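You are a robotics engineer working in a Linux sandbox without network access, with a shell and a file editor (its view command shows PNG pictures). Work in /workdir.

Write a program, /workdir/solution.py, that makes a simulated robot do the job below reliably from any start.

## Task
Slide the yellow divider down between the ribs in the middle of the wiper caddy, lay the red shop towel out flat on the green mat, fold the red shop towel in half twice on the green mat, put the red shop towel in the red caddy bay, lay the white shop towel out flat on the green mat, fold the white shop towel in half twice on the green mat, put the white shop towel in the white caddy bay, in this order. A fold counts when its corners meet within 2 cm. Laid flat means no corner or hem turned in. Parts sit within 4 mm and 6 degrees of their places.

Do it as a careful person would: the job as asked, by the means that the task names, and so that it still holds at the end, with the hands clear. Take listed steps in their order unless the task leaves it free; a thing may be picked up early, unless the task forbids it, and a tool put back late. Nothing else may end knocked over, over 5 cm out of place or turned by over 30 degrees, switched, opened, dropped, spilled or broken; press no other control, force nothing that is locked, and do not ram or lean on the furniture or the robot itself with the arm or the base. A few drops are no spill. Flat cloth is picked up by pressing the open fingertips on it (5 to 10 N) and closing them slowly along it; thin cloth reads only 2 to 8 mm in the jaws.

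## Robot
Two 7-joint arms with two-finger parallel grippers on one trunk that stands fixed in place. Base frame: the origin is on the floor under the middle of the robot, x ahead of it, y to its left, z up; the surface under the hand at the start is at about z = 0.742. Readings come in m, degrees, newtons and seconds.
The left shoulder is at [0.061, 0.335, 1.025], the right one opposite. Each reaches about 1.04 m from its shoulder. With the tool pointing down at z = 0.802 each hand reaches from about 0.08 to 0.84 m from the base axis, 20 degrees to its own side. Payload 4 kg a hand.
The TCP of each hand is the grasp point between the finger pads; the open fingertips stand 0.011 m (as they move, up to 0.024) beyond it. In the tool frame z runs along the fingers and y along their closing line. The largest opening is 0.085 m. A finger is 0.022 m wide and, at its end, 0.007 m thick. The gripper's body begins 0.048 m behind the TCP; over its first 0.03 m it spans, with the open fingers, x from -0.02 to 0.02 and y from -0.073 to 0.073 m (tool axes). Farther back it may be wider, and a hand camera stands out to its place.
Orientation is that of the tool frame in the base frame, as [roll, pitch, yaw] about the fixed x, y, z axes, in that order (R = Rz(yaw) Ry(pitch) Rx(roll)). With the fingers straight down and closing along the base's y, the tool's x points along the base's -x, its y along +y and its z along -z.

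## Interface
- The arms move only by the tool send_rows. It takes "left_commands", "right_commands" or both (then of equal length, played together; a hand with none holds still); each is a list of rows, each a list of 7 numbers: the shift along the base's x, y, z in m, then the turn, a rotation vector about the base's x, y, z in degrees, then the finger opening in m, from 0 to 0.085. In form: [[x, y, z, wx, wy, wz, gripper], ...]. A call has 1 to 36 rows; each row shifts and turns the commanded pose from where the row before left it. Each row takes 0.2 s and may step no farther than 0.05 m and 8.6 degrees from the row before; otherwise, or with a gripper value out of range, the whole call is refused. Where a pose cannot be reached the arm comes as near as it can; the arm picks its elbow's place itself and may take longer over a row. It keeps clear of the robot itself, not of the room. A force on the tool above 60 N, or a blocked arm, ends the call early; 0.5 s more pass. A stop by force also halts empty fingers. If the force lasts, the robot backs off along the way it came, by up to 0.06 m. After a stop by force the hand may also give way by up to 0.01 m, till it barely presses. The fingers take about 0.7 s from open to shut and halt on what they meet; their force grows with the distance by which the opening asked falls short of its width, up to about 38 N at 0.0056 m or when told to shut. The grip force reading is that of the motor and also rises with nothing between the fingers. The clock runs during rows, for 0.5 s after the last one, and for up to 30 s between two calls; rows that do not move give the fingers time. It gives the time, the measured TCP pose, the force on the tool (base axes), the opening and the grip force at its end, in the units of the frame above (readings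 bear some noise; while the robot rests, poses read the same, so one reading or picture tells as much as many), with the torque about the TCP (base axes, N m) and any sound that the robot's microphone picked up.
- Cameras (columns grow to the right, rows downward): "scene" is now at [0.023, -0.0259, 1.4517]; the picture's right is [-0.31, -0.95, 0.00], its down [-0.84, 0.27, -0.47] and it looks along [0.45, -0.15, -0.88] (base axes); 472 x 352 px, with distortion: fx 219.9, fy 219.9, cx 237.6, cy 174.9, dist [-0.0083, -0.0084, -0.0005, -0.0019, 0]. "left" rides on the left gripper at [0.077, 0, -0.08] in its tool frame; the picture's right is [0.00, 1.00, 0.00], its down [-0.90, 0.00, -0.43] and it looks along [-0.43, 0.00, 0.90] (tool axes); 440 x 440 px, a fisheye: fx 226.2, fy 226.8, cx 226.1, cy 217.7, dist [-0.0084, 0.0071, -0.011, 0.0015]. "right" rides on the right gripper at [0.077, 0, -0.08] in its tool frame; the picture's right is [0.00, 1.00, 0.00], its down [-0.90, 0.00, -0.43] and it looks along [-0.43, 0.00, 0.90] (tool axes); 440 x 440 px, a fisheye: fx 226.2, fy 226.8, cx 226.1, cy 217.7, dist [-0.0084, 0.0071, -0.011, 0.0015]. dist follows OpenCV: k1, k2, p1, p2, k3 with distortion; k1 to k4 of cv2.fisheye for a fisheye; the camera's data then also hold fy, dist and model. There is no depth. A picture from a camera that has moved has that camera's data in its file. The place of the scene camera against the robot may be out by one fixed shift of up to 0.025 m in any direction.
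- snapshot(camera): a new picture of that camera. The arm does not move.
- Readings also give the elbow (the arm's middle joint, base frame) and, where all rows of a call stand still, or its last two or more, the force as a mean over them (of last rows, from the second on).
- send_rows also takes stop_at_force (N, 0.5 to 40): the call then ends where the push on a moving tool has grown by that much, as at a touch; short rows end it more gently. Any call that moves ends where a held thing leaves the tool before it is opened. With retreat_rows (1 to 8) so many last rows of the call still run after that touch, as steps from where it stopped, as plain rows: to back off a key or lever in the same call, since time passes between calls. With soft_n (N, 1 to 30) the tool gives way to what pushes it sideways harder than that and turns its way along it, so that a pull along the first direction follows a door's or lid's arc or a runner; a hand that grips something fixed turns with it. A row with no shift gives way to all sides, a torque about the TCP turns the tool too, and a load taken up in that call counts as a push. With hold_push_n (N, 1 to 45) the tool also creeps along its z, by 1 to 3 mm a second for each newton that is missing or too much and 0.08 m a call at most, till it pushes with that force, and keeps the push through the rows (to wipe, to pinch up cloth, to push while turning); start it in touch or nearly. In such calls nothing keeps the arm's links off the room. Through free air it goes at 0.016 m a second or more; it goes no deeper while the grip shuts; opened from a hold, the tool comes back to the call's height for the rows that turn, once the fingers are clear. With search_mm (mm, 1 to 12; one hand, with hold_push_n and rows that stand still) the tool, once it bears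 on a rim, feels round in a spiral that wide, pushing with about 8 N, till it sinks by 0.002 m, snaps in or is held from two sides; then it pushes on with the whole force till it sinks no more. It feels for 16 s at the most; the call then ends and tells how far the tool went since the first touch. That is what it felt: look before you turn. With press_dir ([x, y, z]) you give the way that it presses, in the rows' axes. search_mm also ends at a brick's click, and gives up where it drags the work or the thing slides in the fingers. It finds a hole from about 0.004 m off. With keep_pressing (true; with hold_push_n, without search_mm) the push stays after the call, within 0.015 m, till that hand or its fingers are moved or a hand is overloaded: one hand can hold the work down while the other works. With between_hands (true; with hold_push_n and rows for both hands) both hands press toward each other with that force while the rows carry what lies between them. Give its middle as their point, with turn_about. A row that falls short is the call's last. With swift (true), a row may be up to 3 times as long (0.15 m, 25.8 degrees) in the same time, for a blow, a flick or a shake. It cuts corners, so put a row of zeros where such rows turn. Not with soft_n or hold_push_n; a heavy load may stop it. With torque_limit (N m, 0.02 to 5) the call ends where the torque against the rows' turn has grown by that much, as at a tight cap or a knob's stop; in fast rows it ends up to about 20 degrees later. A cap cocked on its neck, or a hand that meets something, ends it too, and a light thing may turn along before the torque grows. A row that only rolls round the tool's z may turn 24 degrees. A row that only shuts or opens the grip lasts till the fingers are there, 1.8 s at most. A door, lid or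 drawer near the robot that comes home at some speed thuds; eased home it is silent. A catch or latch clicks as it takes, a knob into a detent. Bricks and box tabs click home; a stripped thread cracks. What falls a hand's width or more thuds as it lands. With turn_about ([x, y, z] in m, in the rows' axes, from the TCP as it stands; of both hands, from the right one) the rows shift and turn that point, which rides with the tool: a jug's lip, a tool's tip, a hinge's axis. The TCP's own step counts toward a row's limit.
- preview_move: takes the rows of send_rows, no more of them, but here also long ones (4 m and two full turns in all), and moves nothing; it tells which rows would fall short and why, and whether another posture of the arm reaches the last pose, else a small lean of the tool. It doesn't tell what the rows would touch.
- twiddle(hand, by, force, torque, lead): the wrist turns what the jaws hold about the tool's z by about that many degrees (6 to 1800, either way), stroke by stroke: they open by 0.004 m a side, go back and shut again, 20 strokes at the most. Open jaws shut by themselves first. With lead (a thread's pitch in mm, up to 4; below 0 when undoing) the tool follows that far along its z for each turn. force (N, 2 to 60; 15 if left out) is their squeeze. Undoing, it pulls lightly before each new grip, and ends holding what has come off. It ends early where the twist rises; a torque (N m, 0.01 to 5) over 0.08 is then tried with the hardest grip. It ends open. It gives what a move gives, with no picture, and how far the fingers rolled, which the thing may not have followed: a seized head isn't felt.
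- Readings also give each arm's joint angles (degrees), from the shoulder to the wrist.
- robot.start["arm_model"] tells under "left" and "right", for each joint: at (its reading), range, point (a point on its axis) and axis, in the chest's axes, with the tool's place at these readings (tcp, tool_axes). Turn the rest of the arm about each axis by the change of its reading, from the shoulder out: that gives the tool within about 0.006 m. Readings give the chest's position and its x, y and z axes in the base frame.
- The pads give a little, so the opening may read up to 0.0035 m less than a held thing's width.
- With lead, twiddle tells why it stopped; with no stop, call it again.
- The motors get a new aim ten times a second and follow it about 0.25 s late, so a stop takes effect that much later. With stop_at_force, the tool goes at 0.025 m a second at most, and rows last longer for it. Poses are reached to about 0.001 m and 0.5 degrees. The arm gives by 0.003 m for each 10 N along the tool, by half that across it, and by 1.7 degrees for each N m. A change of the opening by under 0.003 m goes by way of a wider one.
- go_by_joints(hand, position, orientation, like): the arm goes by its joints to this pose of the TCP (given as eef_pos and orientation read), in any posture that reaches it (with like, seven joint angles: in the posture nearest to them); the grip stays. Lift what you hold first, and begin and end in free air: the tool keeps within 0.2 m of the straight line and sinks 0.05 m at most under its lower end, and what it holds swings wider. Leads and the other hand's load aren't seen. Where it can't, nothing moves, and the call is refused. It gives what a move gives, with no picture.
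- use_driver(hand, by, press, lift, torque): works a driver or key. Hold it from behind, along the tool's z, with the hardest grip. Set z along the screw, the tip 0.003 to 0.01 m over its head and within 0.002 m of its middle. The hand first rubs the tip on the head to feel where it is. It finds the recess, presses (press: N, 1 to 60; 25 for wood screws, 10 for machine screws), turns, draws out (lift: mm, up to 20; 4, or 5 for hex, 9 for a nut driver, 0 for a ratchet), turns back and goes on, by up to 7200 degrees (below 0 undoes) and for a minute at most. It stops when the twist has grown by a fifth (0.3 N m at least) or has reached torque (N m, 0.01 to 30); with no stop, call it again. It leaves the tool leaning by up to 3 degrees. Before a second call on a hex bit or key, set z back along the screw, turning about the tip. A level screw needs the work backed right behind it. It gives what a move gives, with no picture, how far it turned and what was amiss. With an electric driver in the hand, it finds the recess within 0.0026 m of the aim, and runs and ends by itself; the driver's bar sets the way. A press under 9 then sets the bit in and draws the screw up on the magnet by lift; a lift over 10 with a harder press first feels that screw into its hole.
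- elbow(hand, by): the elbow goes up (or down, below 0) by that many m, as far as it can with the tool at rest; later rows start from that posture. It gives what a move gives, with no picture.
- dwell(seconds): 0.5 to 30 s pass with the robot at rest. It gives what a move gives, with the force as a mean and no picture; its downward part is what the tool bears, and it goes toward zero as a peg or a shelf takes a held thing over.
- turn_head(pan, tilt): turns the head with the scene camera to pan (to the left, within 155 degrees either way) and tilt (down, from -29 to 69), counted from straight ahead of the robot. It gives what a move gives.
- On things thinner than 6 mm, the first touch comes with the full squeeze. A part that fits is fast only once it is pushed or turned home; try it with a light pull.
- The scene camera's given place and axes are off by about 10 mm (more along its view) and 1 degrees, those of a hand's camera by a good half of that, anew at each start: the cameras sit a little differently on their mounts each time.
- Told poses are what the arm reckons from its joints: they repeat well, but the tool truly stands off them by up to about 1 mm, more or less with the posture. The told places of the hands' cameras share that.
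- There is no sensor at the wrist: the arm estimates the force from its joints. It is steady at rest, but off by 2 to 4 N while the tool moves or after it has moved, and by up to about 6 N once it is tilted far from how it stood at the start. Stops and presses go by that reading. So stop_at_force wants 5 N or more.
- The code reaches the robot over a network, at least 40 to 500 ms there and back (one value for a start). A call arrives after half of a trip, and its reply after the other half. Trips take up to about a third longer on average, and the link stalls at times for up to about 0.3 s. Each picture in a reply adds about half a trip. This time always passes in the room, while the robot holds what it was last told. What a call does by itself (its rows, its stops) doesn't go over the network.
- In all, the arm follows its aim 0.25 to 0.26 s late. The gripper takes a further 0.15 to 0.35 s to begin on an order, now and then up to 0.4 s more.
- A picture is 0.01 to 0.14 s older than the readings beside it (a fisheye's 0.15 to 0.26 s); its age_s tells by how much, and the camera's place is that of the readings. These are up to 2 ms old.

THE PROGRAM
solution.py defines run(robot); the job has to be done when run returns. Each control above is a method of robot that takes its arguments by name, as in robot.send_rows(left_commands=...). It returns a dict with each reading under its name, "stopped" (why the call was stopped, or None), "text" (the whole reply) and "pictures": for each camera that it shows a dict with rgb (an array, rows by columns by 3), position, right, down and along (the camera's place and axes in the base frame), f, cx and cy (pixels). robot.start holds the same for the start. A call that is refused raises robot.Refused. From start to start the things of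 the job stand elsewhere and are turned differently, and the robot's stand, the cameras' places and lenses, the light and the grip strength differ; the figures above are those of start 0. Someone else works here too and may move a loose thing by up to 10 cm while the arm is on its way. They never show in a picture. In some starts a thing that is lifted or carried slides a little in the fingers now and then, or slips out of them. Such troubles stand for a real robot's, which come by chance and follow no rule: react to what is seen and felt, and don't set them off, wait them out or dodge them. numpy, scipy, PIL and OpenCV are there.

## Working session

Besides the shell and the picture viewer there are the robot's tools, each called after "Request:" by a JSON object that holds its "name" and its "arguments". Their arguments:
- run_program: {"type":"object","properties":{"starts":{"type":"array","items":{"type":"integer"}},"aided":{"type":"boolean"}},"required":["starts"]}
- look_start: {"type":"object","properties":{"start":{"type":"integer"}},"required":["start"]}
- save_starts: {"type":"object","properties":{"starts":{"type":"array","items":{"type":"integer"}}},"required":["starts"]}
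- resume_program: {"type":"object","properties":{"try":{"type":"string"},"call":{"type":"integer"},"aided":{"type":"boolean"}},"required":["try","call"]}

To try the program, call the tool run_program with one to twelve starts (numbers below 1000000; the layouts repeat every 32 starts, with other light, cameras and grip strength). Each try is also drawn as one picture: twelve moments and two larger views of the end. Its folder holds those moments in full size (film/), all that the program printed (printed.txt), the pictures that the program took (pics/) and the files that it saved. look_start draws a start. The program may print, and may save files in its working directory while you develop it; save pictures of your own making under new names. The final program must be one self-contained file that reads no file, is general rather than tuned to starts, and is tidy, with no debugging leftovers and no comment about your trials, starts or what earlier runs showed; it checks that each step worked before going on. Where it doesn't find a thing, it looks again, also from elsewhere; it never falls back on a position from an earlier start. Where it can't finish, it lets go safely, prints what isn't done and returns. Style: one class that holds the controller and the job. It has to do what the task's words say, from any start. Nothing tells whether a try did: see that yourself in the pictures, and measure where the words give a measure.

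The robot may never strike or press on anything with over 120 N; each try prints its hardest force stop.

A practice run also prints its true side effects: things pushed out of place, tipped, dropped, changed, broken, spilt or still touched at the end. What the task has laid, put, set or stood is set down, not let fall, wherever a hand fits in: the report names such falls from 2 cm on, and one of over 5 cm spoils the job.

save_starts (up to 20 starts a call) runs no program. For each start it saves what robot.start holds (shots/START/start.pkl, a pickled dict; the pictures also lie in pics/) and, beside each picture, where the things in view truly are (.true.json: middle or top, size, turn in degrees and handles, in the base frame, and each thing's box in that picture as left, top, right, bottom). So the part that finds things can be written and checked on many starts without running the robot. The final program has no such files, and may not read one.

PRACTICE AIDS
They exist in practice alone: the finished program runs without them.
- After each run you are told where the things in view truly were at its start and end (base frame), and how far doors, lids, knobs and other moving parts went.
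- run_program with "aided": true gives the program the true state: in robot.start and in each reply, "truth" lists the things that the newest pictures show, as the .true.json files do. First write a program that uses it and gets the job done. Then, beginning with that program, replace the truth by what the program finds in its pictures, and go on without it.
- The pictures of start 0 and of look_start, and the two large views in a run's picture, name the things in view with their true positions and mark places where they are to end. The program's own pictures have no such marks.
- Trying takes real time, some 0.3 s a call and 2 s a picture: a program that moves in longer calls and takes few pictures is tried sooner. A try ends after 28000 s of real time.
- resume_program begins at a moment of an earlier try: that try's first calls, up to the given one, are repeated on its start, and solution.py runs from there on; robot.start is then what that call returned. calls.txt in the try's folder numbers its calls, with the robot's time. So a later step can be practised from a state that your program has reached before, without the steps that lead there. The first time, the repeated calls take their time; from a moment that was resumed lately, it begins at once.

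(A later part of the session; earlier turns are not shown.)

```bash
cd /workdir; cat dev/b8.py | head -80; for d in runs/099_*; do echo == $d; awk '/PHASE F1/{f=1} f{print} /SHORT/{if(f) exit}' $d/log.txt | grep -i 'overlap\|gap\|PHASE' | cut -c1-150; done; ls runs/099_start13 | head -50
```

```text
LIMIT = 9999
def carry(s, *legs):
    who, up = [f.function for f in inspect.stack(0)[1:3]]
    TowelJob.carry(s, *legs)
    if who == 'stow' and len(legs) == 2: s.shoot('right'); layers(s, 'hung')
Dev.carry = carry
Dev.squeeze = TowelJob.squeeze
trace('hem_overlap', 'skew_of', 'hangs_out')
def top_corner(s, o):
    r = TowelJob.top_corner(s, o)
    s.log('   SHORT', (1000 * r[2]).round(), 'size', (1000 * s.box_of(o)[1]).round()); layers(s, 'square'); return r
Dev.top_corner = top_corner
wrap('set_skew', 'flat'); wrap('reopen'); wrap('fetch_back'); wrap('slide_top'); wrap('pinch_square', 'taken'); wrap('put_away')
setup()
== runs/099_start1
   PHASE F1 max 6 x [ -2   2  -1   0] y [-150 -149 146 152] z [  1   1   1   2] at [438 -78] top 0.753 0.52 gap 85.1 85.1
[79] t=194.0 fly<hover | l19 [0.4133, -0.0759, 0.8215] F=[-0.1, -0.1, 0.8] gap=45.2 g=0.0 j7=68 | r19 [0.5684, -0.0714, 0.8267] F=[-1.2, -0.2, 1.5] ga
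[81] t=196.1 set_down<pinch_strip | l6 [0.441, -0.0765, 0.7678] F=[-0.6, -1.0, 0.7] gap=45.2 g=0.2 j7=64 | r6 [0.5625, -0.0711, 0.767] F=[-0.5, 0.6, 2
[82] t=196.9 pinch_strip<fold_again | l1 [0.4411, -0.0764, 0.7681] F=[-0.9, -0.9, 0.5] gap=45.2 g=0.0 j7=64 | r1 [0.5625, -0.0712, 0.7672] F=[-0.4, 0.
[83] shoot left hem_overlap
   >> hem_overlap([  0.4414  -0.0763   0.769   -1.4587 -26.9913   0.6873   0.045 ]) = 0.0070
[84] t=198.5 set_down<take_up | l4 [0.438, -0.0766, 0.7686] F=[-0.2, -0.6, 1.1] gap=45.2 g=0.1 j7=63 | r4 [0.5627, -0.0712, 0.7667] F=[-0.8, 0.0, 2.9]
[85] t=208.4 squeeze<take_up | l13 [0.4385, -0.0765, 0.7695] F=[-1.7, 0.7, 9.7] gap=5.6 g=4.5 j7=62 | r13 [0.5643, -0.0702, 0.7684] F=[-1.0, 1.0, 8.6]
[86] t=209.9 let_go<take_hold | l2 [0.4381, -0.0763, 0.7723] F=[-1.0, -0.9, -1.6] gap=2.3 g=44.1 j7=64 | r2 [0.5627, -0.0716, 0.7712] F=[-0.8, 1.0, 1.
[87] t=212.7 halve<fold_again | l10 [0.4359, -0.0733, 0.9149] F=[-0.2, -1.4, -1.2] gap=2.3 g=44.0 j7=84 | r10 [0.5647, -0.0742, 0.9115] F=[-1.6, -0.2,
[88] t=215.1 carry<carry | l9 [0.4567, 0.0622, 0.9271] F=[0.7, 1.2, 0.8] gap=2.3 g=44.1 j7=93 | r9 [0.5845, 0.0625, 0.9232] F=[-1.9, -0.5, 1.6] gap=1.
[89] t=220.5 carry<carry | l24 [0.4568, -0.1548, 0.7768] F=[1.1, 1.3, 0.7] gap=2.3 g=44.2 j7=98 | r24 [0.5849, -0.1541, 0.7726] F=[-1.1, 1.4, 2.2] gap
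[90] t=222.3 let_go<halve | l3 [0.4569, -0.1534, 0.7777] F=[0.4, 0.7, 0.5] gap=21.1 g=0.1 j7=98 | r3 [0.5853, -0.1542, 0.7757] F=[0.2, 0.2, 1.4] gap=2
[91] t=224.7 let_go<halve | l5 [0.4569, -0.1822, 0.8107] F=[0.5, -0.4, 0.3] gap=21.1 g=0.1 j7=105 | r5 [0.5854, -0.1817, 0.8082] F=[0.1, 0.9, 0.0] gap
[92] t=226.5 halve<fold_again | l2 [0.4565, -0.182, 0.8797] F=[-0.5, 0.6, 1.7] gap=21.1 g=0.1 j7=110 | r2 [0.5848, -0.1819, 0.8783] F=[0.9, 0.6, 2.4] 
[93] t=231.7 fly<halve | l18 [0.4502, 0.5496, 1.0118] F=[-0.9, 1.0, 0.6] gap=84.8 g=0.0 j7=118
[94] t=236.5 fly<look | l17 [0.449, 0.5507, 1.0114] F=[0.9, 0.3, 0.2] gap=84.8 g=0.1 j7=118 | r17 [0.5251, -0.1605, 0.8807] F=[0.8, 0.6, 1.6] gap=85.1
== runs/099_start13
   PHASE F1 max 7 x [ -0   2  -0  -1] y [-154 -147 151 149] z [  1   1   1   1] at [438 -49] top 0.756 0.52 gap 85.3 85.3
[80] t=185.7 fly<hover | l18 [0.4103, -0.0506, 0.8221] F=[-0.7, 0.2, 0.7] gap=45.1 g=0.1 j7=64 | r18 [0.5683, -0.0435, 0.8283] F=[0.1, 0.0, -0.6] gap=
[82] t=187.6 set_down<pinch_strip | l6 [0.438, -0.0513, 0.7692] F=[1.0, -0.7, 0.4] gap=45.1 g=0.0 j7=58 | r6 [0.5615, -0.0436, 0.7685] F=[0.7, -0.6, 0
[83] t=188.4 pinch_strip<fold_again | l1 [0.438, -0.0511, 0.7689] F=[0.7, -0.8, 0.8] gap=45.1 g=0.2 j7=58 | r1 [0.5617, -0.0434, 0.7686] F=[0.6, -0.5,
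[84] shoot left hem_overlap
   >> hem_overlap([  0.4383  -0.0507   0.769   -1.5006 -26.9907   0.7071   0.045 ]) = -0.0025
[85] t=189.8 set_down<take_up | l4 [0.4435, -0.0514, 0.7685] F=[0.4, 0.1, -1.5] gap=45.1 g=0.0 j7=59 | r4 [0.5618, -0.0433, 0.7687] F=[1.0, -0.9, 1.0]
[86] t=195.0 squeeze<take_up | l13 [0.4457, -0.0512, 0.7698] F=[2.4, -0.5, 8.8] gap=1.9 g=27.1 j7=58 | r13 [0.5624, -0.0425, 0.7679] F=[1.2, -2.1, 7.0
[87] t=196.0 let_go<take_hold | l2 [0.444, -0.0516, 0.773] F=[0.7, 0.3, 0.2] gap=1.9 g=26.7 j7=60 | r2 [0.562, -0.0432, 0.7703] F=[0.8, -1.4, 0.7] gap
[88] t=198.5 halve<fold_again | l10 [0.4419, -0.0468, 0.9128] F=[0.9, -1.0, -1.3] gap=1.9 g=26.8 j7=83 | r10 [0.5633, -0.048, 0.9122] F=[-0.8, 0.2, -0
[89] t=200.7 carry<carry | l8 [0.4604, 0.062, 0.9255] F=[1.8, -0.2, -1.7] gap=1.9 g=27.1 j7=92 | r8 [0.5818, 0.0627, 0.9248] F=[0.1, 0.1, -1.1] gap=1.
[90] t=206.1 carry<carry | l24 [0.46, -0.1539, 0.774] F=[2.8, -1.0, -1.2] gap=1.9 g=26.8 j7=97 | r24 [0.5816, -0.1542, 0.7735] F=[-1.3, 0.7, -0.9] gap
[91] t=207.7 let_go<halve | l3 [0.4598, -0.1538, 0.777] F=[1.3, -0.6, 0.3] gap=20.8 g=0.0 j7=97 | r3 [0.582, -0.1541, 0.7773] F=[0.9, 0.9, -0.6] gap=2
[92] t=209.3 let_go<halve | l5 [0.4596, -0.181, 0.8101] F=[0.5, 0.0, -1.4] gap=20.8 g=0.1 j7=104 | r5 [0.5818, -0.1821, 0.8101] F=[1.0, 0.6, -0.4] gap
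[93] t=210.3 halve<fold_again | l2 [0.4603, -0.1814, 0.8804] F=[0.9, -0.2, -1.3] gap=20.8 g=0.1 j7=110 | r2 [0.5826, -0.182, 0.8805] F=[1.2, -0.1, -1.
[94] t=214.9 fly<halve | l18 [0.4491, 0.5511, 1.012] F=[-1.3, -1.1, -0.4] gap=85.3 g=0.1 j7=118
[95] t=218.9 fly<look | l17 [0.4489, 0.5509, 1.0119] F=[-1.1, 0.7, -3.0] gap=85.3 g=0.0 j7=118 | r17 [0.5251, -0.161, 0.8836] F=[1.0, 0.9, -1.0] gap=8
[97] t=220.5 fly<look | l4 [0.449, 0.5509, 1.0119] F=[-1.0, 0.1, -1.7] gap=85.3 g=0.1 j7=118 | r4 [0.5586, -0.1328, 0.8829] F=[1.3, 0.1, -0.6] gap=85.
== runs/099_start14
   PHASE F1 max 9 x [ -3  -1   3   1] y [-148 -150 146 152] z [  1   1  10  15] at [440 -20] top 0.757 0.51 gap 84.8 84.8
[99] t=246.8 fly<hover | l18 [0.4113, -0.0161, 0.8232] F=[-3.5, 0.7, 0.9] gap=44.7 g=0.0 j7=55 | r18 [0.5681, -0.0141, 0.8266] F=[1.4, -0.1, -0.2] gap
[101] t=248.7 set_down<pinch_strip | l6 [0.4392, -0.0164, 0.7699] F=[-3.8, -1.3, 0.0] gap=44.7 g=0.0 j7=50 | r6 [0.562, -0.014, 0.7666] F=[0.2, -0.6, 
[102] t=249.5 pinch_strip<fold_again | l1 [0.4393, -0.0163, 0.7704] F=[-3.8, -1.2, -1.1] gap=44.7 g=0.0 j7=50 | r1 [0.5621, -0.014, 0.767] F=[0.3, -0.
[103] shoot left hem_overlap
   >> hem_overlap([  0.4397  -0.0165   0.769   -1.3219 -26.9928   0.6229   0.045 ]) = 0.0045
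[104] t=251.0 set_down<take_up | l4 [0.4383, -0.0163, 0.7698] F=[-4.5, 1.1, 0.9] gap=44.7 g=0.0 j7=50 | r4 [0.5625, -0.0138, 0.7667] F=[0.7, -0.4, -0.
[105] t=262.1 squeeze<take_up | l13 [0.4395, -0.016, 0.7695] F=[-1.0, 3.0, 8.1] gap=5.3 g=6.9 j7=50 | r13 [0.564, -0.0121, 0.7681] F=[1.6, -0.3, 8.3] 
[106] t=263.6 let_go<take_hold | l2 [0.4382, -0.0162, 0.7731] F=[-1.4, 0.9, 0.4] gap=2.5 g=33.8 j7=51 | r2 [0.5619, -0.0135, 0.7695] F=[1.4, 0.1, -1.1
[107] t=266.2 halve<fold_again | l10 [0.4362, -0.0142, 0.9135] F=[-2.0, 0.7, -0.2] gap=2.5 g=34.0 j7=74 | r10 [0.5636, -0.0157, 0.9111] F=[1.2, 1.5, -
[108] t=268.3 carry<carry | l8 [0.4572, 0.085, 0.9256] F=[-1.3, 2.2, -1.0] gap=2.5 g=34.1 j7=84 | r8 [0.5842, 0.0844, 0.923] F=[0.6, 1.1, -1.3] gap=1.
[109] t=273.7 carry<carry | l24 [0.4571, -0.1307, 0.7751] F=[-2.0, 1.9, 2.1] gap=2.5 g=34.2 j7=90 | r24 [0.5843, -0.1312, 0.7722] F=[0.9, 0.7, -1.2] g
[110] t=275.4 let_go<halve | l3 [0.4572, -0.1316, 0.777] F=[-2.3, 1.6, -1.6] gap=20.8 g=0.1 j7=90 | r3 [0.5848, -0.1314, 0.7757] F=[1.3, 0.7, -1.6] ga
[111] t=276.9 let_go<halve | l5 [0.4566, -0.1588, 0.8101] F=[-1.6, 1.7, -2.1] gap=20.8 g=0.0 j7=96 | r5 [0.5851, -0.16, 0.8088] F=[1.9, 1.0, -0.4] gap
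[112] t=277.9 halve<fold_again | l2 [0.4575, -0.1589, 0.8806] F=[-2.2, 3.0, -1.3] gap=20.8 g=0.1 j7=101 | r2 [0.5843, -0.1599, 0.8786] F=[0.8, 0.4, -2
[113] t=282.1 fly<halve | l18 [0.45, 0.5506, 1.0116] F=[-1.0, 0.0, 1.0] gap=84.8 g=0.1 j7=105
[114] t=286.1 fly<look | l17 [0.4503, 0.5498, 1.0118] F=[-2.2, -2.4, -0.1] gap=84.8 g=0.0 j7=104 | r17 [0.5249, -0.1386, 0.8814] F=[0.9, 0.8, -0.8] ga
== runs/099_start16
   PHASE F1 max 5 x [  2   2  -2  -0] y [-147 -150 147 151] z [  3   1   1   2] at [440 -50] top 0.754 0.51 gap 85.1 84.7
[67] t=162.7 fly<hover | l18 [0.4156, -0.0491, 0.824] F=[-0.5, -1.7, -2.1] gap=45.1 g=0.0 j7=66 | r18 [0.5714, -0.0452, 0.8286] F=[-0.6, -0.8, -1.1] g
[69] t=164.6 set_down<pinch_strip | l6 [0.4441, -0.0497, 0.7702] F=[-2.0, -1.9, -1.4] gap=45.1 g=0.0 j7=61 | r6 [0.5652, -0.0448, 0.7686] F=[0.4, -1.4
[70] t=165.4 pinch_strip<fold_again | l1 [0.4442, -0.0496, 0.7704] F=[-1.3, -1.5, -1.6] gap=45.1 g=0.2 j7=61 | r1 [0.5652, -0.0448, 0.7689] F=[0.3, -1
[71] shoot left hem_overlap
   >> hem_overlap([  0.4437  -0.0502   0.769   -1.3316 -26.9927   0.6274   0.045 ]) = 0.0075
[72] t=166.9 set_down<take_up | l4 [0.4398, -0.05, 0.7708] F=[-0.6, -0.3, -1.8] gap=45.1 g=0.1 j7=60 | r4 [0.5652, -0.0451, 0.7686] F=[0.0, 0.7, -1.3]
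[73] t=178.3 squeeze<take_up | l13 [0.4412, -0.0501, 0.7694] F=[2.3, 0.4, 7.1] gap=3.5 g=23.8 j7=59 | r13 [0.5678, -0.0438, 0.7679] F=[1.1, 0.4, 6.8] 
[74] t=179.2 let_go<take_hold | l2 [0.4407, -0.0499, 0.7716] F=[0.7, -0.9, 1.2] gap=2.9 g=23.5 j7=60 | r2 [0.5657, -0.0446, 0.7683] F=[2.6, 0.1, -1.1]
[75] t=180.6 take_hold<squeeze | r2 [0.5656, -0.0452, 0.7681] F=[1.8, -0.6, -0.1] gap=2.4 g=24.1 j7=-28
[76] t=183.2 halve<fold_again | l10 [0.4385, -0.0456, 0.9129] F=[2.4, -0.7, -1.5] gap=2.4 g=23.5 j7=83 | r10 [0.5666, -0.0479, 0.9093] F=[-1.5, 0.1, -
[77] t=185.4 carry<carry | l8 [0.4572, 0.0631, 0.9256] F=[2.3, -1.0, -1.4] gap=2.4 g=24.3 j7=92 | r8 [0.5854, 0.0615, 0.9235] F=[-0.3, -1.2, -1.8] gap
[78] t=190.8 carry<carry | l24 [0.4571, -0.1528, 0.7745] F=[1.2, -0.7, -0.9] gap=2.4 g=23.6 j7=97 | r24 [0.5849, -0.154, 0.7732] F=[-2.3, 0.9, 0.0] ga
[79] t=192.5 let_go<halve | l3 [0.4567, -0.1531, 0.7778] F=[0.3, -0.7, -1.2] gap=20.5 g=0.0 j7=97 | r3 [0.586, -0.1551, 0.7757] F=[1.0, -0.6, -1.8] ga
[80] t=194.0 let_go<halve | l5 [0.4563, -0.1812, 0.81] F=[0.0, -0.7, 0.0] gap=20.5 g=0.1 j7=104 | r5 [0.5859, -0.1833, 0.8093] F=[0.3, 0.4, -1.5] gap=
[81] t=195.1 halve<fold_again | l2 [0.4565, -0.1811, 0.8802] F=[0.5, -1.4, -1.2] gap=20.5 g=0.1 j7=109 | r2 [0.5855, -0.1826, 0.8798] F=[1.8, -0.6, -1
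[82] t=200.3 fly<halve | l18 [0.4502, 0.5509, 1.0117] F=[-1.7, -1.0, -0.2] gap=85.1 g=0.0 j7=118
[83] t=205.0 fly<look | l17 [0.4501, 0.551, 1.0117] F=[0.1, 0.1, -1.6] gap=85.1 g=0.1 j7=118 | r17 [0.5256, -0.1619, 0.8818] F=[0.1, -1.0, -1.7] gap=8
== runs/099_start18
   PHASE F1 max 4 x [ -0   2   0  -2] y [-152 -148 148 150] z [  1   1   5   6] at [438 -182] top 0.754 0.52 gap 85.1 85.1
[80] t=223.8 fly<hover | l21 [0.4133, -0.1778, 0.8215] F=[1.5, -1.4, 0.0] gap=45.2 g=0.0 j7=73 | r21 [0.5695, -0.1761, 0.827] F=[0.8, -0.3, -0.7] gap=
[82] t=225.9 set_down<pinch_strip | l6 [0.4404, -0.1785, 0.7679] F=[2.4, -1.1, 0.6] gap=45.2 g=0.0 j7=72 | r6 [0.5644, -0.1736, 0.7676] F=[0.3, 1.4, -
[83] t=226.8 pinch_strip<fold_again | l1 [0.4422, -0.1798, 0.769] F=[1.4, -1.4, 0.3] gap=45.2 g=0.0 j7=72 | r1 [0.5642, -0.1737, 0.7676] F=[0.6, 1.2, 
[84] shoot left hem_overlap
   >> hem_overlap([  0.4418  -0.1795   0.769   -1.8631 -26.9857   0.8778   0.045 ]) = 0.0075
[85] t=228.6 set_down<take_up | l4 [0.438, -0.1799, 0.7694] F=[1.2, -1.1, 1.5] gap=45.2 g=0.1 j7=72 | r4 [0.5645, -0.1736, 0.7674] F=[0.2, 1.3, -1.0] 
[86] t=238.5 squeeze<take_up | l13 [0.4392, -0.1813, 0.7693] F=[1.6, -1.2, 7.9] gap=4.9 g=8.8 j7=71 | r13 [0.5663, -0.1735, 0.7682] F=[0.8, 1.2, 8.4] 
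[87] t=239.6 let_go<take_hold | l2 [0.4382, -0.1796, 0.7707] F=[1.8, -0.8, 0.9] gap=3.2 g=4.5 j7=72 | r2 [0.5638, -0.1742, 0.7707] F=[1.3, 0.3, -1.5] 
[88] t=241.1 take_hold<squeeze | l2 [0.4382, -0.1797, 0.7708] F=[1.9, -0.7, 0.4] gap=2.0 g=34.7 j7=72
[89] t=243.9 halve<fold_again | l10 [0.4366, -0.176, 0.914] F=[2.2, -0.1, 0.3] gap=2.0 g=34.5 j7=85 | r10 [0.5664, -0.1773, 0.9126] F=[-1.4, -0.2, -0.
[90] t=247.2 carry<carry | l13 [0.4562, 0.0603, 0.9257] F=[3.2, -2.2, 0.7] gap=2.0 g=34.4 j7=91 | r13 [0.585, 0.0604, 0.9242] F=[0.4, -0.6, 0.1] gap=1
[91] t=252.7 carry<carry | l24 [0.4559, -0.1558, 0.7748] F=[2.0, -2.0, 0.3] gap=2.0 g=34.7 j7=96 | r24 [0.5851, -0.1554, 0.7736] F=[-0.7, 0.3, 0.7] ga
[92] t=254.0 let_go<halve | l3 [0.4562, -0.1559, 0.7783] F=[1.2, -1.1, 1.0] gap=21.2 g=0.1 j7=96 | r3 [0.5851, -0.1555, 0.7772] F=[-1.2, 0.2, 0.3] gap
[93] t=256.4 let_go<halve | l5 [0.4568, -0.1842, 0.8125] F=[2.4, -0.2, 0.4] gap=21.2 g=0.1 j7=104 | r5 [0.5854, -0.1839, 0.81] F=[0.2, -0.2, -2.3] gap
[94] t=258.3 halve<fold_again | l2 [0.4562, -0.1847, 0.8807] F=[2.0, 0.2, 2.0] gap=21.2 g=0.2 j7=109 | r2 [0.5855, -0.1835, 0.88] F=[-0.5, 1.6, 0.5] g
[95] t=263.6 fly<halve | l18 [0.4504, 0.5496, 1.0132] F=[1.3, -0.5, 0.6] gap=85.1 g=0.0 j7=116
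[96] t=268.4 fly<look | l17 [0.4504, 0.5496, 1.0131] F=[1.8, -0.9, -0.2] gap=85.1 g=0.1 j7=116 | r17 [0.524, -0.1625, 0.8828] F=[0.9, 0.8, 0.8] gap=85
== runs/099_start19
   PHASE F1 max 4 x [  2   0  -2   0] y [-150 -150 148 150] z [  4   1   1   1] at [440 -50] top 0.755 0.52 gap 85.2 84.9
[81] t=218.2 fly<hover | l18 [0.4134, -0.0482, 0.8225] F=[-0.1, 0.8, 0.5] gap=45.3 g=0.0 j7=65 | r18 [0.5708, -0.0438, 0.8272] F=[-2.5, 1.4, -1.3] gap
[83] t=220.6 set_down<pinch_strip | l6 [0.4415, -0.048, 0.7694] F=[-0.3, 2.1, 0.8] gap=45.3 g=0.1 j7=59 | r6 [0.5649, -0.0435, 0.7678] F=[-2.5, -0.8, 
[84] t=221.5 pinch_strip<fold_again | l1 [0.4415, -0.0483, 0.77] F=[-0.5, 2.0, 0.3] gap=45.3 g=0.0 j7=59 | r1 [0.5647, -0.0435, 0.7679] F=[-2.6, -0.5,
[85] shoot left hem_overlap
   >> hem_overlap([  0.4419  -0.0487   0.769   -1.1546 -26.9945   0.5441   0.045 ]) = 0.0030
[86] t=223.5 set_down<take_up | l4 [0.4419, -0.0486, 0.7688] F=[-1.0, 1.3, -0.1] gap=45.3 g=0.1 j7=59 | r4 [0.5649, -0.044, 0.7678] F=[-2.4, -0.7, 0.2
[87] t=233.4 squeeze<take_up | l13 [0.4432, -0.0503, 0.77] F=[1.0, 1.0, 7.4] gap=7.2 g=11.1 j7=59 | r13 [0.5664, -0.0436, 0.7683] F=[-3.9, -1.0, 9.0] 
[88] t=235.1 let_go<take_hold | l2 [0.4417, -0.0487, 0.7719] F=[0.1, 0.9, 2.5] gap=5.7 g=5.4 j7=60 | r2 [0.5651, -0.0436, 0.7704] F=[-3.2, 0.5, -1.0] 
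[89] t=236.7 take_hold<squeeze | l2 [0.4419, -0.0496, 0.773] F=[-0.1, 2.5, 4.2] gap=2.4 g=33.8 j7=60
[90] t=239.5 halve<fold_again | l10 [0.4398, -0.0453, 0.9132] F=[0.5, 2.2, 1.0] gap=2.4 g=34.0 j7=84 | r10 [0.5664, -0.0478, 0.9137] F=[-1.2, -0.1, -0
[91] t=241.9 carry<carry | l8 [0.4571, 0.0625, 0.9254] F=[-0.2, 2.6, 0.6] gap=2.4 g=33.3 j7=92 | r8 [0.584, 0.0631, 0.9226] F=[-3.8, -0.7, -1.7] gap=1
[92] t=247.4 carry<carry | l24 [0.4572, -0.1531, 0.775] F=[1.8, 3.7, 1.0] gap=2.4 g=34.6 j7=97 | r24 [0.5836, -0.153, 0.7718] F=[-1.8, 1.3, 0.1] gap=1
[93] t=249.3 let_go<halve | l3 [0.4572, -0.1535, 0.7776] F=[-0.3, 3.2, -1.1] gap=20.7 g=0.1 j7=98 | r3 [0.5839, -0.1531, 0.7749] F=[-0.7, 0.4, -1.5] g
[94] t=251.1 let_go<halve | l5 [0.4569, -0.1813, 0.81] F=[-0.5, 3.6, 0.2] gap=20.7 g=0.0 j7=105 | r5 [0.5843, -0.1815, 0.808] F=[-2.5, 1.5, -2.4] gap=
[95] t=252.3 halve<fold_again | l2 [0.4568, -0.1817, 0.8812] F=[-1.4, 2.3, 0.7] gap=20.7 g=0.1 j7=110 | r2 [0.5841, -0.1819, 0.8784] F=[0.2, 1.2, 0.2]
[96] t=257.0 fly<halve | l18 [0.4499, 0.55, 1.0125] F=[-0.5, 0.6, -0.3] gap=85.2 g=0.1 j7=118
[97] t=261.3 fly<look | l17 [0.4498, 0.55, 1.0121] F=[-0.7, 1.1, -0.4] gap=85.2 g=0.0 j7=118 | r17 [0.5254, -0.1607, 0.8804] F=[-1.7, 0.1, 1.8] gap=85
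< truncated lines 129-130 >
...54 0.5 gap 85.1 84.8
[94] t=237.3 fly<hover | l18 [0.4158, -0.0461, 0.8242] F=[0.9, -0.9, -2.0] gap=45.2 g=0.0 j7=63 | r18 [0.5728, -0.0445, 0.8269] F=[-1.2, 0.4, -2.1] ga
[96] t=239.2 set_down<pinch_strip | l6 [0.4452, -0.0484, 0.7688] F=[1.4, 0.1, -2.0] gap=45.2 g=0.4 j7=58 | r6 [0.5663, -0.044, 0.7669] F=[0.1, -0.3, -
[97] t=239.9 pinch_strip<fold_again | l1 [0.445, -0.0485, 0.7688] F=[1.7, 0.0, -2.5] gap=45.2 g=0.5 j7=58 | r1 [0.5663, -0.044, 0.7673] F=[0.0, -0.7, 
[98] shoot left hem_overlap
   >> hem_overlap([  0.4443  -0.0485   0.769   -2.6556 -26.971    1.251    0.045 ]) = 0.0065
[99] t=241.4 set_down<take_up | l4 [0.4415, -0.0483, 0.7687] F=[-0.2, -2.5, -1.2] gap=45.2 g=0.1 j7=57 | r4 [0.567, -0.0439, 0.7674] F=[-2.1, -0.5, -4
[100] t=251.4 squeeze<take_up | l13 [0.4436, -0.0485, 0.7702] F=[-0.7, 1.5, 8.1] gap=4.0 g=7.6 j7=57 | r13 [0.5688, -0.0429, 0.7682] F=[-1.3, -2.0, 7.
[101] t=252.3 let_go<take_hold | l2 [0.4419, -0.0488, 0.771] F=[0.2, -1.2, -0.9] gap=3.2 g=5.1 j7=58 | r2 [0.5666, -0.044, 0.7686] F=[-0.1, 0.3, -1.4]
[102] t=253.7 take_hold<squeeze | l2 [0.4418, -0.0489, 0.7713] F=[-0.6, -0.6, -1.5] gap=2.3 g=41.8 j7=58
[103] t=256.4 halve<fold_again | l10 [0.4402, -0.0445, 0.9126] F=[1.6, 0.0, -3.6] gap=2.3 g=41.6 j7=81 | r10 [0.5682, -0.048, 0.9105] F=[-4.3, 0.0, -2
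[104] t=258.6 carry<carry | l8 [0.4573, 0.062, 0.9251] F=[1.0, -1.6, -2.7] gap=2.3 g=41.7 j7=90 | r8 [0.5849, 0.0626, 0.9221] F=[-1.1, -0.2, -4.8] gap
[105] t=264.0 carry<carry | l24 [0.4572, -0.1539, 0.7762] F=[0.2, -1.1, -0.4] gap=2.3 g=41.4 j7=96 | r24 [0.5849, -0.154, 0.7714] F=[0.6, -1.5, -3.7] 
[106] t=265.6 let_go<halve | l3 [0.4572, -0.1544, 0.7771] F=[0.5, -2.3, -3.6] gap=21.2 g=0.1 j7=96 | r3 [0.5853, -0.1539, 0.7742] F=[-1.7, 0.0, -2.5] 
[107] t=267.2 let_go<halve | l5 [0.4563, -0.1818, 0.8097] F=[-0.2, -3.0, -3.2] gap=21.2 g=0.1 j7=104 | r5 [0.5848, -0.1822, 0.8075] F=[0.0, 0.0, -3.9]
[108] t=268.2 halve<fold_again | l2 [0.4569, -0.1818, 0.8805] F=[0.3, -1.4, -4.3] gap=21.2 g=0.0 j7=109 | r2 [0.5849, -0.1824, 0.8776] F=[-1.8, -0.6, 
[109] t=273.3 fly<halve | l18 [0.4503, 0.5492, 1.0114] F=[-1.3, -0.5, -0.1] gap=85.1 g=0.0 j7=115
[110] t=278.1 fly<look | l17 [0.4491, 0.5505, 1.0116] F=[0.8, 0.1, -1.9] gap=85.1 g=0.0 j7=115 | r17 [0.5253, -0.1615, 0.8802] F=[-0.1, 0.9, -3.5] gap
== runs/099_start22
   PHASE F1 max 9 x [ -2   1   1  -1] y [-154 -146 150 148] z [  1   1   1   1] at [439 -48] top 0.755 0.52 gap 85.3 85.3
[81] t=216.7 fly<hover | l18 [0.4128, -0.0505, 0.8225] F=[-1.1, -0.4, 1.9] gap=45.2 g=0.1 j7=67 | r18 [0.5709, -0.0449, 0.826] F=[0.2, -0.1, -0.2] gap
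[83] t=219.3 set_down<pinch_strip | l6 [0.4412, -0.0516, 0.7694] F=[-1.3, -0.2, 2.2] gap=45.2 g=0.0 j7=62 | r6 [0.565, -0.0449, 0.7666] F=[0.7, -0.3, 
[84] t=220.3 pinch_strip<fold_again | l1 [0.4411, -0.0516, 0.7692] F=[-1.2, -0.3, 2.1] gap=45.2 g=0.1 j7=62 | r1 [0.5651, -0.0448, 0.767] F=[0.6, 0.0,
[85] shoot left hem_overlap
   >> hem_overlap([  0.4413  -0.0512   0.769   -2.1137 -26.9816   0.9958   0.045 ]) = 0.0050
[86] t=222.3 set_down<take_up | l4 [0.4392, -0.0511, 0.7687] F=[-0.9, -0.6, 1.9] gap=45.2 g=0.0 j7=61 | r4 [0.5652, -0.0448, 0.7665] F=[0.9, 1.2, 0.4]
[87] t=231.3 squeeze<take_up | l13 [0.4394, -0.0535, 0.7704] F=[-0.6, -1.0, 7.0] gap=7.5 g=8.1 j7=59 | r13 [0.5672, -0.0435, 0.7674] F=[-0.2, 0.1, 8.0
[88] t=233.0 let_go<take_hold | l2 [0.4394, -0.0513, 0.7728] F=[-0.9, -0.8, 1.4] gap=1.7 g=29.1 j7=61 | r2 [0.5649, -0.0448, 0.7686] F=[0.3, 1.1, -0.1
[89] t=235.8 halve<fold_again | l10 [0.4373, -0.047, 0.915] F=[0.2, -0.4, 0.9] gap=1.7 g=28.9 j7=84 | r10 [0.5667, -0.0493, 0.9118] F=[0.1, 1.7, 0.4] 
[90] t=238.2 carry<carry | l8 [0.4561, 0.0621, 0.9267] F=[-0.6, 0.1, 1.8] gap=1.7 g=28.5 j7=93 | r8 [0.5848, 0.0617, 0.9234] F=[0.5, 0.5, -1.6] gap=1.
[91] t=243.8 carry<carry | l24 [0.4554, -0.1541, 0.7756] F=[-0.9, 0.1, 3.0] gap=1.7 g=28.9 j7=98 | r24 [0.5845, -0.1549, 0.7726] F=[0.4, 2.3, 0.0] gap
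[92] t=245.7 let_go<halve | l3 [0.4557, -0.154, 0.779] F=[-0.8, -0.6, 3.0] gap=20.9 g=0.1 j7=98 | r3 [0.5845, -0.1548, 0.7762] F=[0.9, 2.2, -1.3] gap=
[93] t=247.5 let_go<halve | l5 [0.4554, -0.1816, 0.8116] F=[-1.4, 1.2, 1.9] gap=20.9 g=0.0 j7=105 | r5 [0.5843, -0.1826, 0.8089] F=[0.6, 1.1, -0.2] ga
[94] t=248.7 halve<fold_again | l2 [0.4557, -0.1829, 0.8822] F=[-1.2, -0.3, 1.7] gap=20.9 g=0.2 j7=110 | r2 [0.585, -0.1832, 0.8789] F=[0.5, 1.6, -0.4
[95] t=254.0 fly<halve | l18 [0.4513, 0.5496, 1.0118] F=[-1.3, 0.2, 1.2] gap=85.3 g=0.0 j7=118
[96] t=259.0 fly<look | l17 [0.4511, 0.5506, 1.0118] F=[-0.3, 0.6, 0.9] gap=85.3 g=0.1 j7=118 | r17 [0.5248, -0.1617, 0.8814] F=[1.0, -0.1, -0.2] gap=
== runs/099_start3
   PHASE F1 max 5 x [  1   2  -1  -3] y [-150 -150 147 152] z [  2   1   1   2] at [440 -49] top 0.755 0.51 gap 85.3 85.3
[79] t=219.2 fly<hover | l18 [0.4123, -0.05, 0.823] F=[-1.5, -0.5, 0.7] gap=45.2 g=0.1 j7=65 | r18 [0.5696, -0.0443, 0.8273] F=[0.5, -0.4, 1.1] gap=45
[81] t=221.8 set_down<pinch_strip | l6 [0.4395, -0.0503, 0.7691] F=[-0.8, -1.8, 1.4] gap=45.2 g=0.0 j7=59 | r6 [0.5633, -0.0429, 0.7668] F=[-0.1, 0.8,
[82] t=223.6 pinch_strip<fold_again | l1 [0.4383, -0.0504, 0.7686] F=[-0.7, -1.4, 1.4] gap=45.2 g=0.1 j7=59 | r1 [0.5634, -0.0429, 0.7672] F=[0.8, 1.5
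[83] shoot left hem_overlap
   >> hem_overlap([  0.4404  -0.05     0.769   -0.9064 -26.9966   0.4271   0.045 ]) = -0.0000
[84] t=225.8 set_down<take_up | l4 [0.4446, -0.0503, 0.7691] F=[-0.8, -1.1, 0.8] gap=45.2 g=0.1 j7=60 | r4 [0.5636, -0.0432, 0.7675] F=[0.7, 1.7, 0.4]
[85] t=236.5 squeeze<take_up | l13 [0.4457, -0.0494, 0.7696] F=[-0.9, 0.4, 8.0] gap=3.2 g=9.7 j7=59 | r13 [0.5649, -0.0422, 0.7678] F=[0.4, 0.6, 7.7] 
[86] t=238.2 let_go<take_hold | l2 [0.4448, -0.0504, 0.7728] F=[-1.0, -0.6, 0.8] gap=3.2 g=10.0 j7=60 | r2 [0.563, -0.0439, 0.7701] F=[2.4, 1.6, -0.4]
[87] t=239.9 take_hold<squeeze | l2 [0.4439, -0.0493, 0.7706] F=[-0.6, -0.8, 1.6] gap=2.4 g=44.9 j7=60
[88] t=242.7 halve<fold_again | l10 [0.4423, -0.0466, 0.9137] F=[1.9, 0.3, -0.2] gap=2.4 g=44.3 j7=82 | r10 [0.5646, -0.0471, 0.9129] F=[-1.9, -0.4, -
[89] t=245.2 carry<carry | l8 [0.4591, 0.0624, 0.9258] F=[2.2, 0.1, -0.7] gap=2.4 g=44.4 j7=92 | r8 [0.5814, 0.0616, 0.9249] F=[-4.1, 0.7, 1.1] gap=2.
[90] t=250.9 carry<carry | l24 [0.4616, -0.1537, 0.7754] F=[2.7, 0.8, 1.3] gap=2.4 g=44.4 j7=98 | r24 [0.5829, -0.1549, 0.7743] F=[-2.5, 0.6, 0.9] gap
[91] t=252.8 let_go<halve | l3 [0.4607, -0.154, 0.7772] F=[0.6, 0.2, -0.1] gap=21.2 g=0.1 j7=98 | r3 [0.5843, -0.1552, 0.777] F=[0.7, -0.5, -0.8] gap=
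[92] t=254.8 let_go<halve | l5 [0.4601, -0.1816, 0.8097] F=[0.3, 0.1, -0.3] gap=21.2 g=0.0 j7=105 | r5 [0.5839, -0.1827, 0.8101] F=[-1.0, 0.8, -0.7] g
[93] t=256.1 halve<fold_again | l2 [0.4593, -0.1826, 0.8809] F=[-0.7, 0.6, -0.4] gap=21.2 g=0.0 j7=111 | r2 [0.5832, -0.1833, 0.8797] F=[-1.3, -0.8, -
[94] t=260.9 fly<halve | l18 [0.4495, 0.5511, 1.0115] F=[0.5, 0.6, -1.0] gap=85.3 g=0.1 j7=117
[95] t=265.1 fly<look | l17 [0.45, 0.5505, 1.0119] F=[0.7, 0.4, 0.1] gap=85.3 g=0.0 j7=117 | r17 [0.5269, -0.1621, 0.8827] F=[1.3, -0.1, 0.6] gap=85.3
== runs/099_start5
   PHASE F1 max 7 x [ -2   1   1   1] y [-149 -149 146 153] z [  1   1   1   1] at [438 -47] top 0.753 0.51 gap 84.7 85.3
[81] t=198.5 fly<hover | l18 [0.4139, -0.0445, 0.8226] F=[0.3, 1.6, -0.3] gap=44.9 g=0.0 j7=65 | r18 [0.5713, -0.04, 0.8268] F=[1.0, -0.5, 1.3] gap=45
[83] t=200.4 set_down<pinch_strip | l6 [0.442, -0.0464, 0.7694] F=[-0.5, 0.3, 0.9] gap=44.9 g=0.1 j7=59 | r6 [0.5648, -0.0398, 0.7669] F=[0.5, -0.2, -
[84] t=201.2 pinch_strip<fold_again | l1 [0.4419, -0.046, 0.7694] F=[-0.4, 0.1, 0.7] gap=44.9 g=0.1 j7=59 | r1 [0.5648, -0.0396, 0.7677] F=[0.4, 0.1, 
[85] shoot left hem_overlap
   >> hem_overlap([  0.4422  -0.0445   0.769   -2.3336 -26.9776   1.0994   0.045 ]) = 0.0065
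[86] t=202.7 set_down<take_up | l4 [0.4392, -0.046, 0.7693] F=[-0.1, 0.9, 1.0] gap=44.9 g=0.0 j7=58 | r4 [0.5649, -0.0397, 0.7669] F=[0.5, 0.1, -0.8] 
[87] t=212.1 squeeze<take_up | l13 [0.4403, -0.0457, 0.7696] F=[-1.3, 2.6, 8.5] gap=3.7 g=11.3 j7=59 | r13 [0.5672, -0.0392, 0.7677] F=[0.5, -1.3, 8.2
[88] t=213.0 let_go<take_hold | l2 [0.4393, -0.0458, 0.7722] F=[-0.3, 0.4, -1.4] gap=3.1 g=10.1 j7=60 | r2 [0.5651, -0.0399, 0.77] F=[0.8, -1.4, 1.2] 
[89] t=214.4 take_hold<squeeze | l2 [0.4394, -0.0449, 0.7715] F=[-0.6, 0.6, -0.6] gap=2.7 g=28.3 j7=60 | r2 [0.5652, -0.0399, 0.77] F=[1.0, -1.0, 1.1]
[90] t=217.0 halve<fold_again | l10 [0.4371, -0.0408, 0.9142] F=[0.2, 0.2, -1.5] gap=2.7 g=27.7 j7=84 | r10 [0.5668, -0.0431, 0.9122] F=[0.3, -1.7, 0.
[91] t=219.2 carry<carry | l8 [0.4563, 0.062, 0.9259] F=[0.2, 0.8, -0.3] gap=2.7 g=27.6 j7=93 | r8 [0.5857, 0.063, 0.9246] F=[0.3, -1.6, -0.5] gap=2.0
[92] t=224.6 carry<carry | l24 [0.4566, -0.1536, 0.7753] F=[-0.8, 0.6, 2.3] gap=2.7 g=28.0 j7=97 | r24 [0.5855, -0.1538, 0.7737] F=[1.2, -0.6, -0.4] g
[93] t=226.2 let_go<halve | l3 [0.456, -0.1535, 0.7775] F=[-0.8, 0.7, 0.5] gap=20.4 g=0.0 j7=98 | r3 [0.5862, -0.154, 0.7771] F=[0.6, -1.4, -1.4] gap=
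[94] t=227.8 let_go<halve | l5 [0.4564, -0.1815, 0.8108] F=[-1.9, 1.0, 0.1] gap=20.4 g=0.0 j7=104 | r5 [0.586, -0.1822, 0.8099] F=[2.4, -0.8, -2.9] ga
[95] t=228.8 halve<fold_again | l2 [0.456, -0.1822, 0.881] F=[-0.9, 0.9, -0.2] gap=20.4 g=0.1 j7=110 | r2 [0.5854, -0.1815, 0.8803] F=[2.2, -0.7, -1.3
[96] t=233.9 fly<halve | l18 [0.4502, 0.5497, 1.0128] F=[-0.4, 0.1, -0.6] gap=84.7 g=0.1 j7=119
[97] t=238.6 fly<look | l17 [0.4488, 0.551, 1.0124] F=[0.1, 1.1, 0.5] gap=84.7 g=0.0 j7=119 | r17 [0.5262, -0.1605, 0.8828] F=[0.2, -1.0, -0.3] gap=85
== runs/099_start7
   PHASE F1 max 9 x [ -2   1   2  -1] y [-151 -148 146 152] z [  1   1   1   7] at [440 -81] top 0.753 0.52 gap 84.7 85.1
[81] t=230.6 fly<hover | l19 [0.4143, -0.0796, 0.821] F=[0.2, 2.3, -0.5] gap=44.8 g=0.0 j7=67 | r19 [0.5703, -0.0745, 0.8287] F=[1.8, 1.3, -1.1] gap=4
[83] t=233.6 set_down<pinch_strip | l6 [0.4418, -0.0789, 0.7694] F=[0.7, 1.0, 0.2] gap=44.8 g=0.1 j7=64 | r6 [0.5643, -0.0745, 0.7691] F=[-2.3, 1.6, -
[84] t=234.9 pinch_strip<fold_again | l1 [0.4426, -0.0787, 0.7695] F=[0.9, 1.0, 0.2] gap=44.8 g=0.1 j7=64 | r1 [0.5646, -0.0747, 0.7691] F=[-2.5, 2.2,
[85] shoot left hem_overlap
   >> hem_overlap([  0.4421  -0.0789   0.769   -1.6249 -26.9891   0.7656   0.045 ]) = 0.0070
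[86] t=237.5 set_down<take_up | l4 [0.439, -0.0788, 0.7693] F=[0.6, -0.7, 0.6] gap=44.8 g=0.1 j7=63 | r4 [0.5642, -0.0747, 0.7686] F=[0.1, 0.6, -1.0] 
[87] t=247.5 squeeze<take_up | l13 [0.4399, -0.0804, 0.7692] F=[-1.1, 1.7, 8.0] gap=3.0 g=27.0 j7=62 | r13 [0.5666, -0.0738, 0.7684] F=[2.0, 0.2, 7.2]
[88] t=249.3 let_go<take_hold | l2 [0.4389, -0.079, 0.7701] F=[0.3, 0.7, -0.5] gap=2.3 g=27.4 j7=63 | r2 [0.5639, -0.0748, 0.7687] F=[1.3, -0.7, 0.0] 
[89] t=252.4 halve<fold_again | l10 [0.4372, -0.0758, 0.9136] F=[0.6, -0.1, -0.8] gap=2.3 g=26.6 j7=83 | r10 [0.566, -0.0778, 0.9106] F=[1.1, -1.3, -2
[90] t=255.3 carry<carry | l9 [0.4559, 0.0623, 0.9254] F=[1.2, 2.1, -1.3] gap=2.3 g=26.4 j7=92 | r9 [0.5849, 0.0606, 0.9231] F=[2.9, 0.6, -0.7] gap=1.
[91] t=261.1 carry<carry | l24 [0.4553, -0.1539, 0.7746] F=[1.4, 1.5, -0.6] gap=2.3 g=27.3 j7=97 | r24 [0.5842, -0.1552, 0.7719] F=[1.5, -0.4, 0.2] ga
[92] t=263.2 let_go<halve | l3 [0.4563, -0.1537, 0.7777] F=[0.2, 1.1, -0.3] gap=21.3 g=0.0 j7=98 | r3 [0.5868, -0.1547, 0.7762] F=[2.6, 0.5, -2.6] gap
[93] t=265.2 let_go<halve | l5 [0.456, -0.1816, 0.8105] F=[2.4, 2.7, -1.3] gap=21.3 g=0.1 j7=105 | r5 [0.5869, -0.1831, 0.8097] F=[2.6, 1.6, -1.6] gap
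[94] t=266.7 halve<fold_again | l2 [0.4555, -0.182, 0.8808] F=[1.7, 1.4, -1.7] gap=21.3 g=0.1 j7=110 | r2 [0.5871, -0.1825, 0.8794] F=[2.7, 0.3, -0.9]
[95] t=272.3 fly<halve | l18 [0.4483, 0.5499, 1.0121] F=[0.8, 0.3, 0.4] gap=85.1 g=0.1 j7=117
[96] t=277.4 fly<look | l17 [0.4485, 0.5511, 1.0123] F=[-0.6, -0.2, -2.2] gap=85.1 g=0.1 j7=117 | r17 [0.5254, -0.1616, 0.8821] F=[1.6, 0.5, -2.8] gap
== runs/099_start9
   PHASE F1 max 9 x [ -1   4  -1  -1] y [-148 -150 146 152] z [  8   1   1   2] at [439 -48] top 0.754 0.52 gap 85.2 84.8
[79] t=216.8 fly<hover | l18 [0.4118, -0.0483, 0.8227] F=[0.1, 0.7, -1.0] gap=45.1 g=0.1 j7=66 | r18 [0.5685, -0.0445, 0.827] F=[0.9, -1.2, 0.6] gap=4
[81] t=219.6 set_down<pinch_strip | l6 [0.4402, -0.0487, 0.7694] F=[-1.8, 0.5, 0.3] gap=45.1 g=0.1 j7=60 | r6 [0.5618, -0.0439, 0.7676] F=[1.1, 1.2, 1
[82] t=220.7 pinch_strip<fold_again | l1 [0.4402, -0.0489, 0.7696] F=[-1.7, 0.4, 0.2] gap=45.1 g=0.0 j7=60 | r1 [0.5619, -0.0438, 0.7678] F=[0.8, 0.7,
[83] shoot left hem_overlap
   >> hem_overlap([  0.4397  -0.0487   0.769   -1.7721 -26.9871   0.835    0.045 ]) = 0.0025
[84] t=222.9 set_down<take_up | l4 [0.4415, -0.0488, 0.7697] F=[-1.1, 0.1, -0.2] gap=45.1 g=0.0 j7=60 | r4 [0.5621, -0.0437, 0.768] F=[0.6, 0.0, -1.0]
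[85] t=229.4 squeeze<take_up | l13 [0.4422, -0.0521, 0.7692] F=[-0.7, -1.5, 7.7] gap=1.9 g=26.8 j7=58 | r13 [0.5633, -0.0425, 0.7681] F=[-1.2, -0.3, 9
[86] t=230.7 let_go<take_hold | l2 [0.441, -0.0483, 0.7706] F=[-0.7, -0.4, -1.8] gap=1.9 g=26.6 j7=59 | r2 [0.5613, -0.0438, 0.7703] F=[-0.6, 0.5, 0.0
[87] t=233.6 halve<fold_again | l10 [0.4392, -0.0452, 0.9132] F=[1.3, 0.2, -1.3] gap=1.9 g=27.1 j7=84 | r10 [0.5634, -0.0474, 0.9122] F=[0.0, 0.4, -0.
[88] t=236.1 carry<carry | l8 [0.46, 0.0624, 0.9257] F=[0.8, -0.4, -0.9] gap=1.9 g=26.5 j7=92 | r8 [0.5832, 0.0618, 0.9245] F=[0.1, 0.5, -0.7] gap=1.6
[89] t=241.8 carry<carry | l24 [0.4595, -0.1538, 0.7744] F=[1.0, -0.7, 0.1] gap=1.9 g=26.8 j7=98 | r24 [0.583, -0.1546, 0.7738] F=[0.5, 1.5, -0.5] gap
[90] t=243.3 let_go<halve | l3 [0.4595, -0.1538, 0.7773] F=[-0.3, -1.2, -0.5] gap=21.6 g=0.0 j7=98 | r3 [0.5837, -0.1552, 0.7768] F=[3.0, -0.1, -0.2] 
[91] t=245.2 let_go<halve | l5 [0.4594, -0.181, 0.81] F=[0.5, 0.6, -1.0] gap=21.6 g=0.1 j7=105 | r5 [0.5831, -0.183, 0.8106] F=[1.4, 2.3, -0.5] gap=20
[92] t=246.4 halve<fold_again | l2 [0.4591, -0.1819, 0.8803] F=[-0.8, -0.6, -1.8] gap=21.6 g=0.0 j7=110 | r2 [0.5829, -0.1827, 0.8801] F=[1.3, 0.3, 0.
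[93] t=251.2 fly<halve | l18 [0.4502, 0.5514, 1.0122] F=[1.1, -0.7, -0.8] gap=85.2 g=0.0 j7=118
[94] t=255.5 fly<look | l17 [0.4504, 0.551, 1.0118] F=[0.5, -0.6, -0.6] gap=84.8 g=0.1 j7=118 | r17 [0.525, -0.1611, 0.8833] F=[1.4, 1.2, 1.6] gap=85.
calls.txt
film
film.png
log.txt
pics
printed.txt
solution.py
v0004_left_look.pkl
v0006_left_look.pkl
v0008_left_look.pkl
v0010_left_look.pkl
v0012_right_look.pkl
v0014_right_look.pkl
v0016_right_look.pkl
v0018_right_look.pkl
v0020_right_look.pkl
v0022_left_look.pkl
v0024_left_still_there.pkl
v0032_right_look.pkl
v0034_left_still_there.pkl
v0046_right_look.pkl
v0048_left_still_there.pkl
v0059_right_look.pkl
v0065_right_look.pkl
v0067_left_still_there.pkl
v0079_right_look.pkl
v0081_left_still_there.pkl
v0084_left_hem_overlap.pkl
v0096_right_look.pkl
v0098_right_look.pkl
v0100_left_still_there.pkl
v0108_right_look.pkl
v0110_left_still_there.pkl
v0123_right_look.pkl
v0125_left_still_there.pkl
v0136_right_look.pkl
v0138_right_look.pkl
v0140_left_still_there.pkl
v0151_right_look.pkl
```

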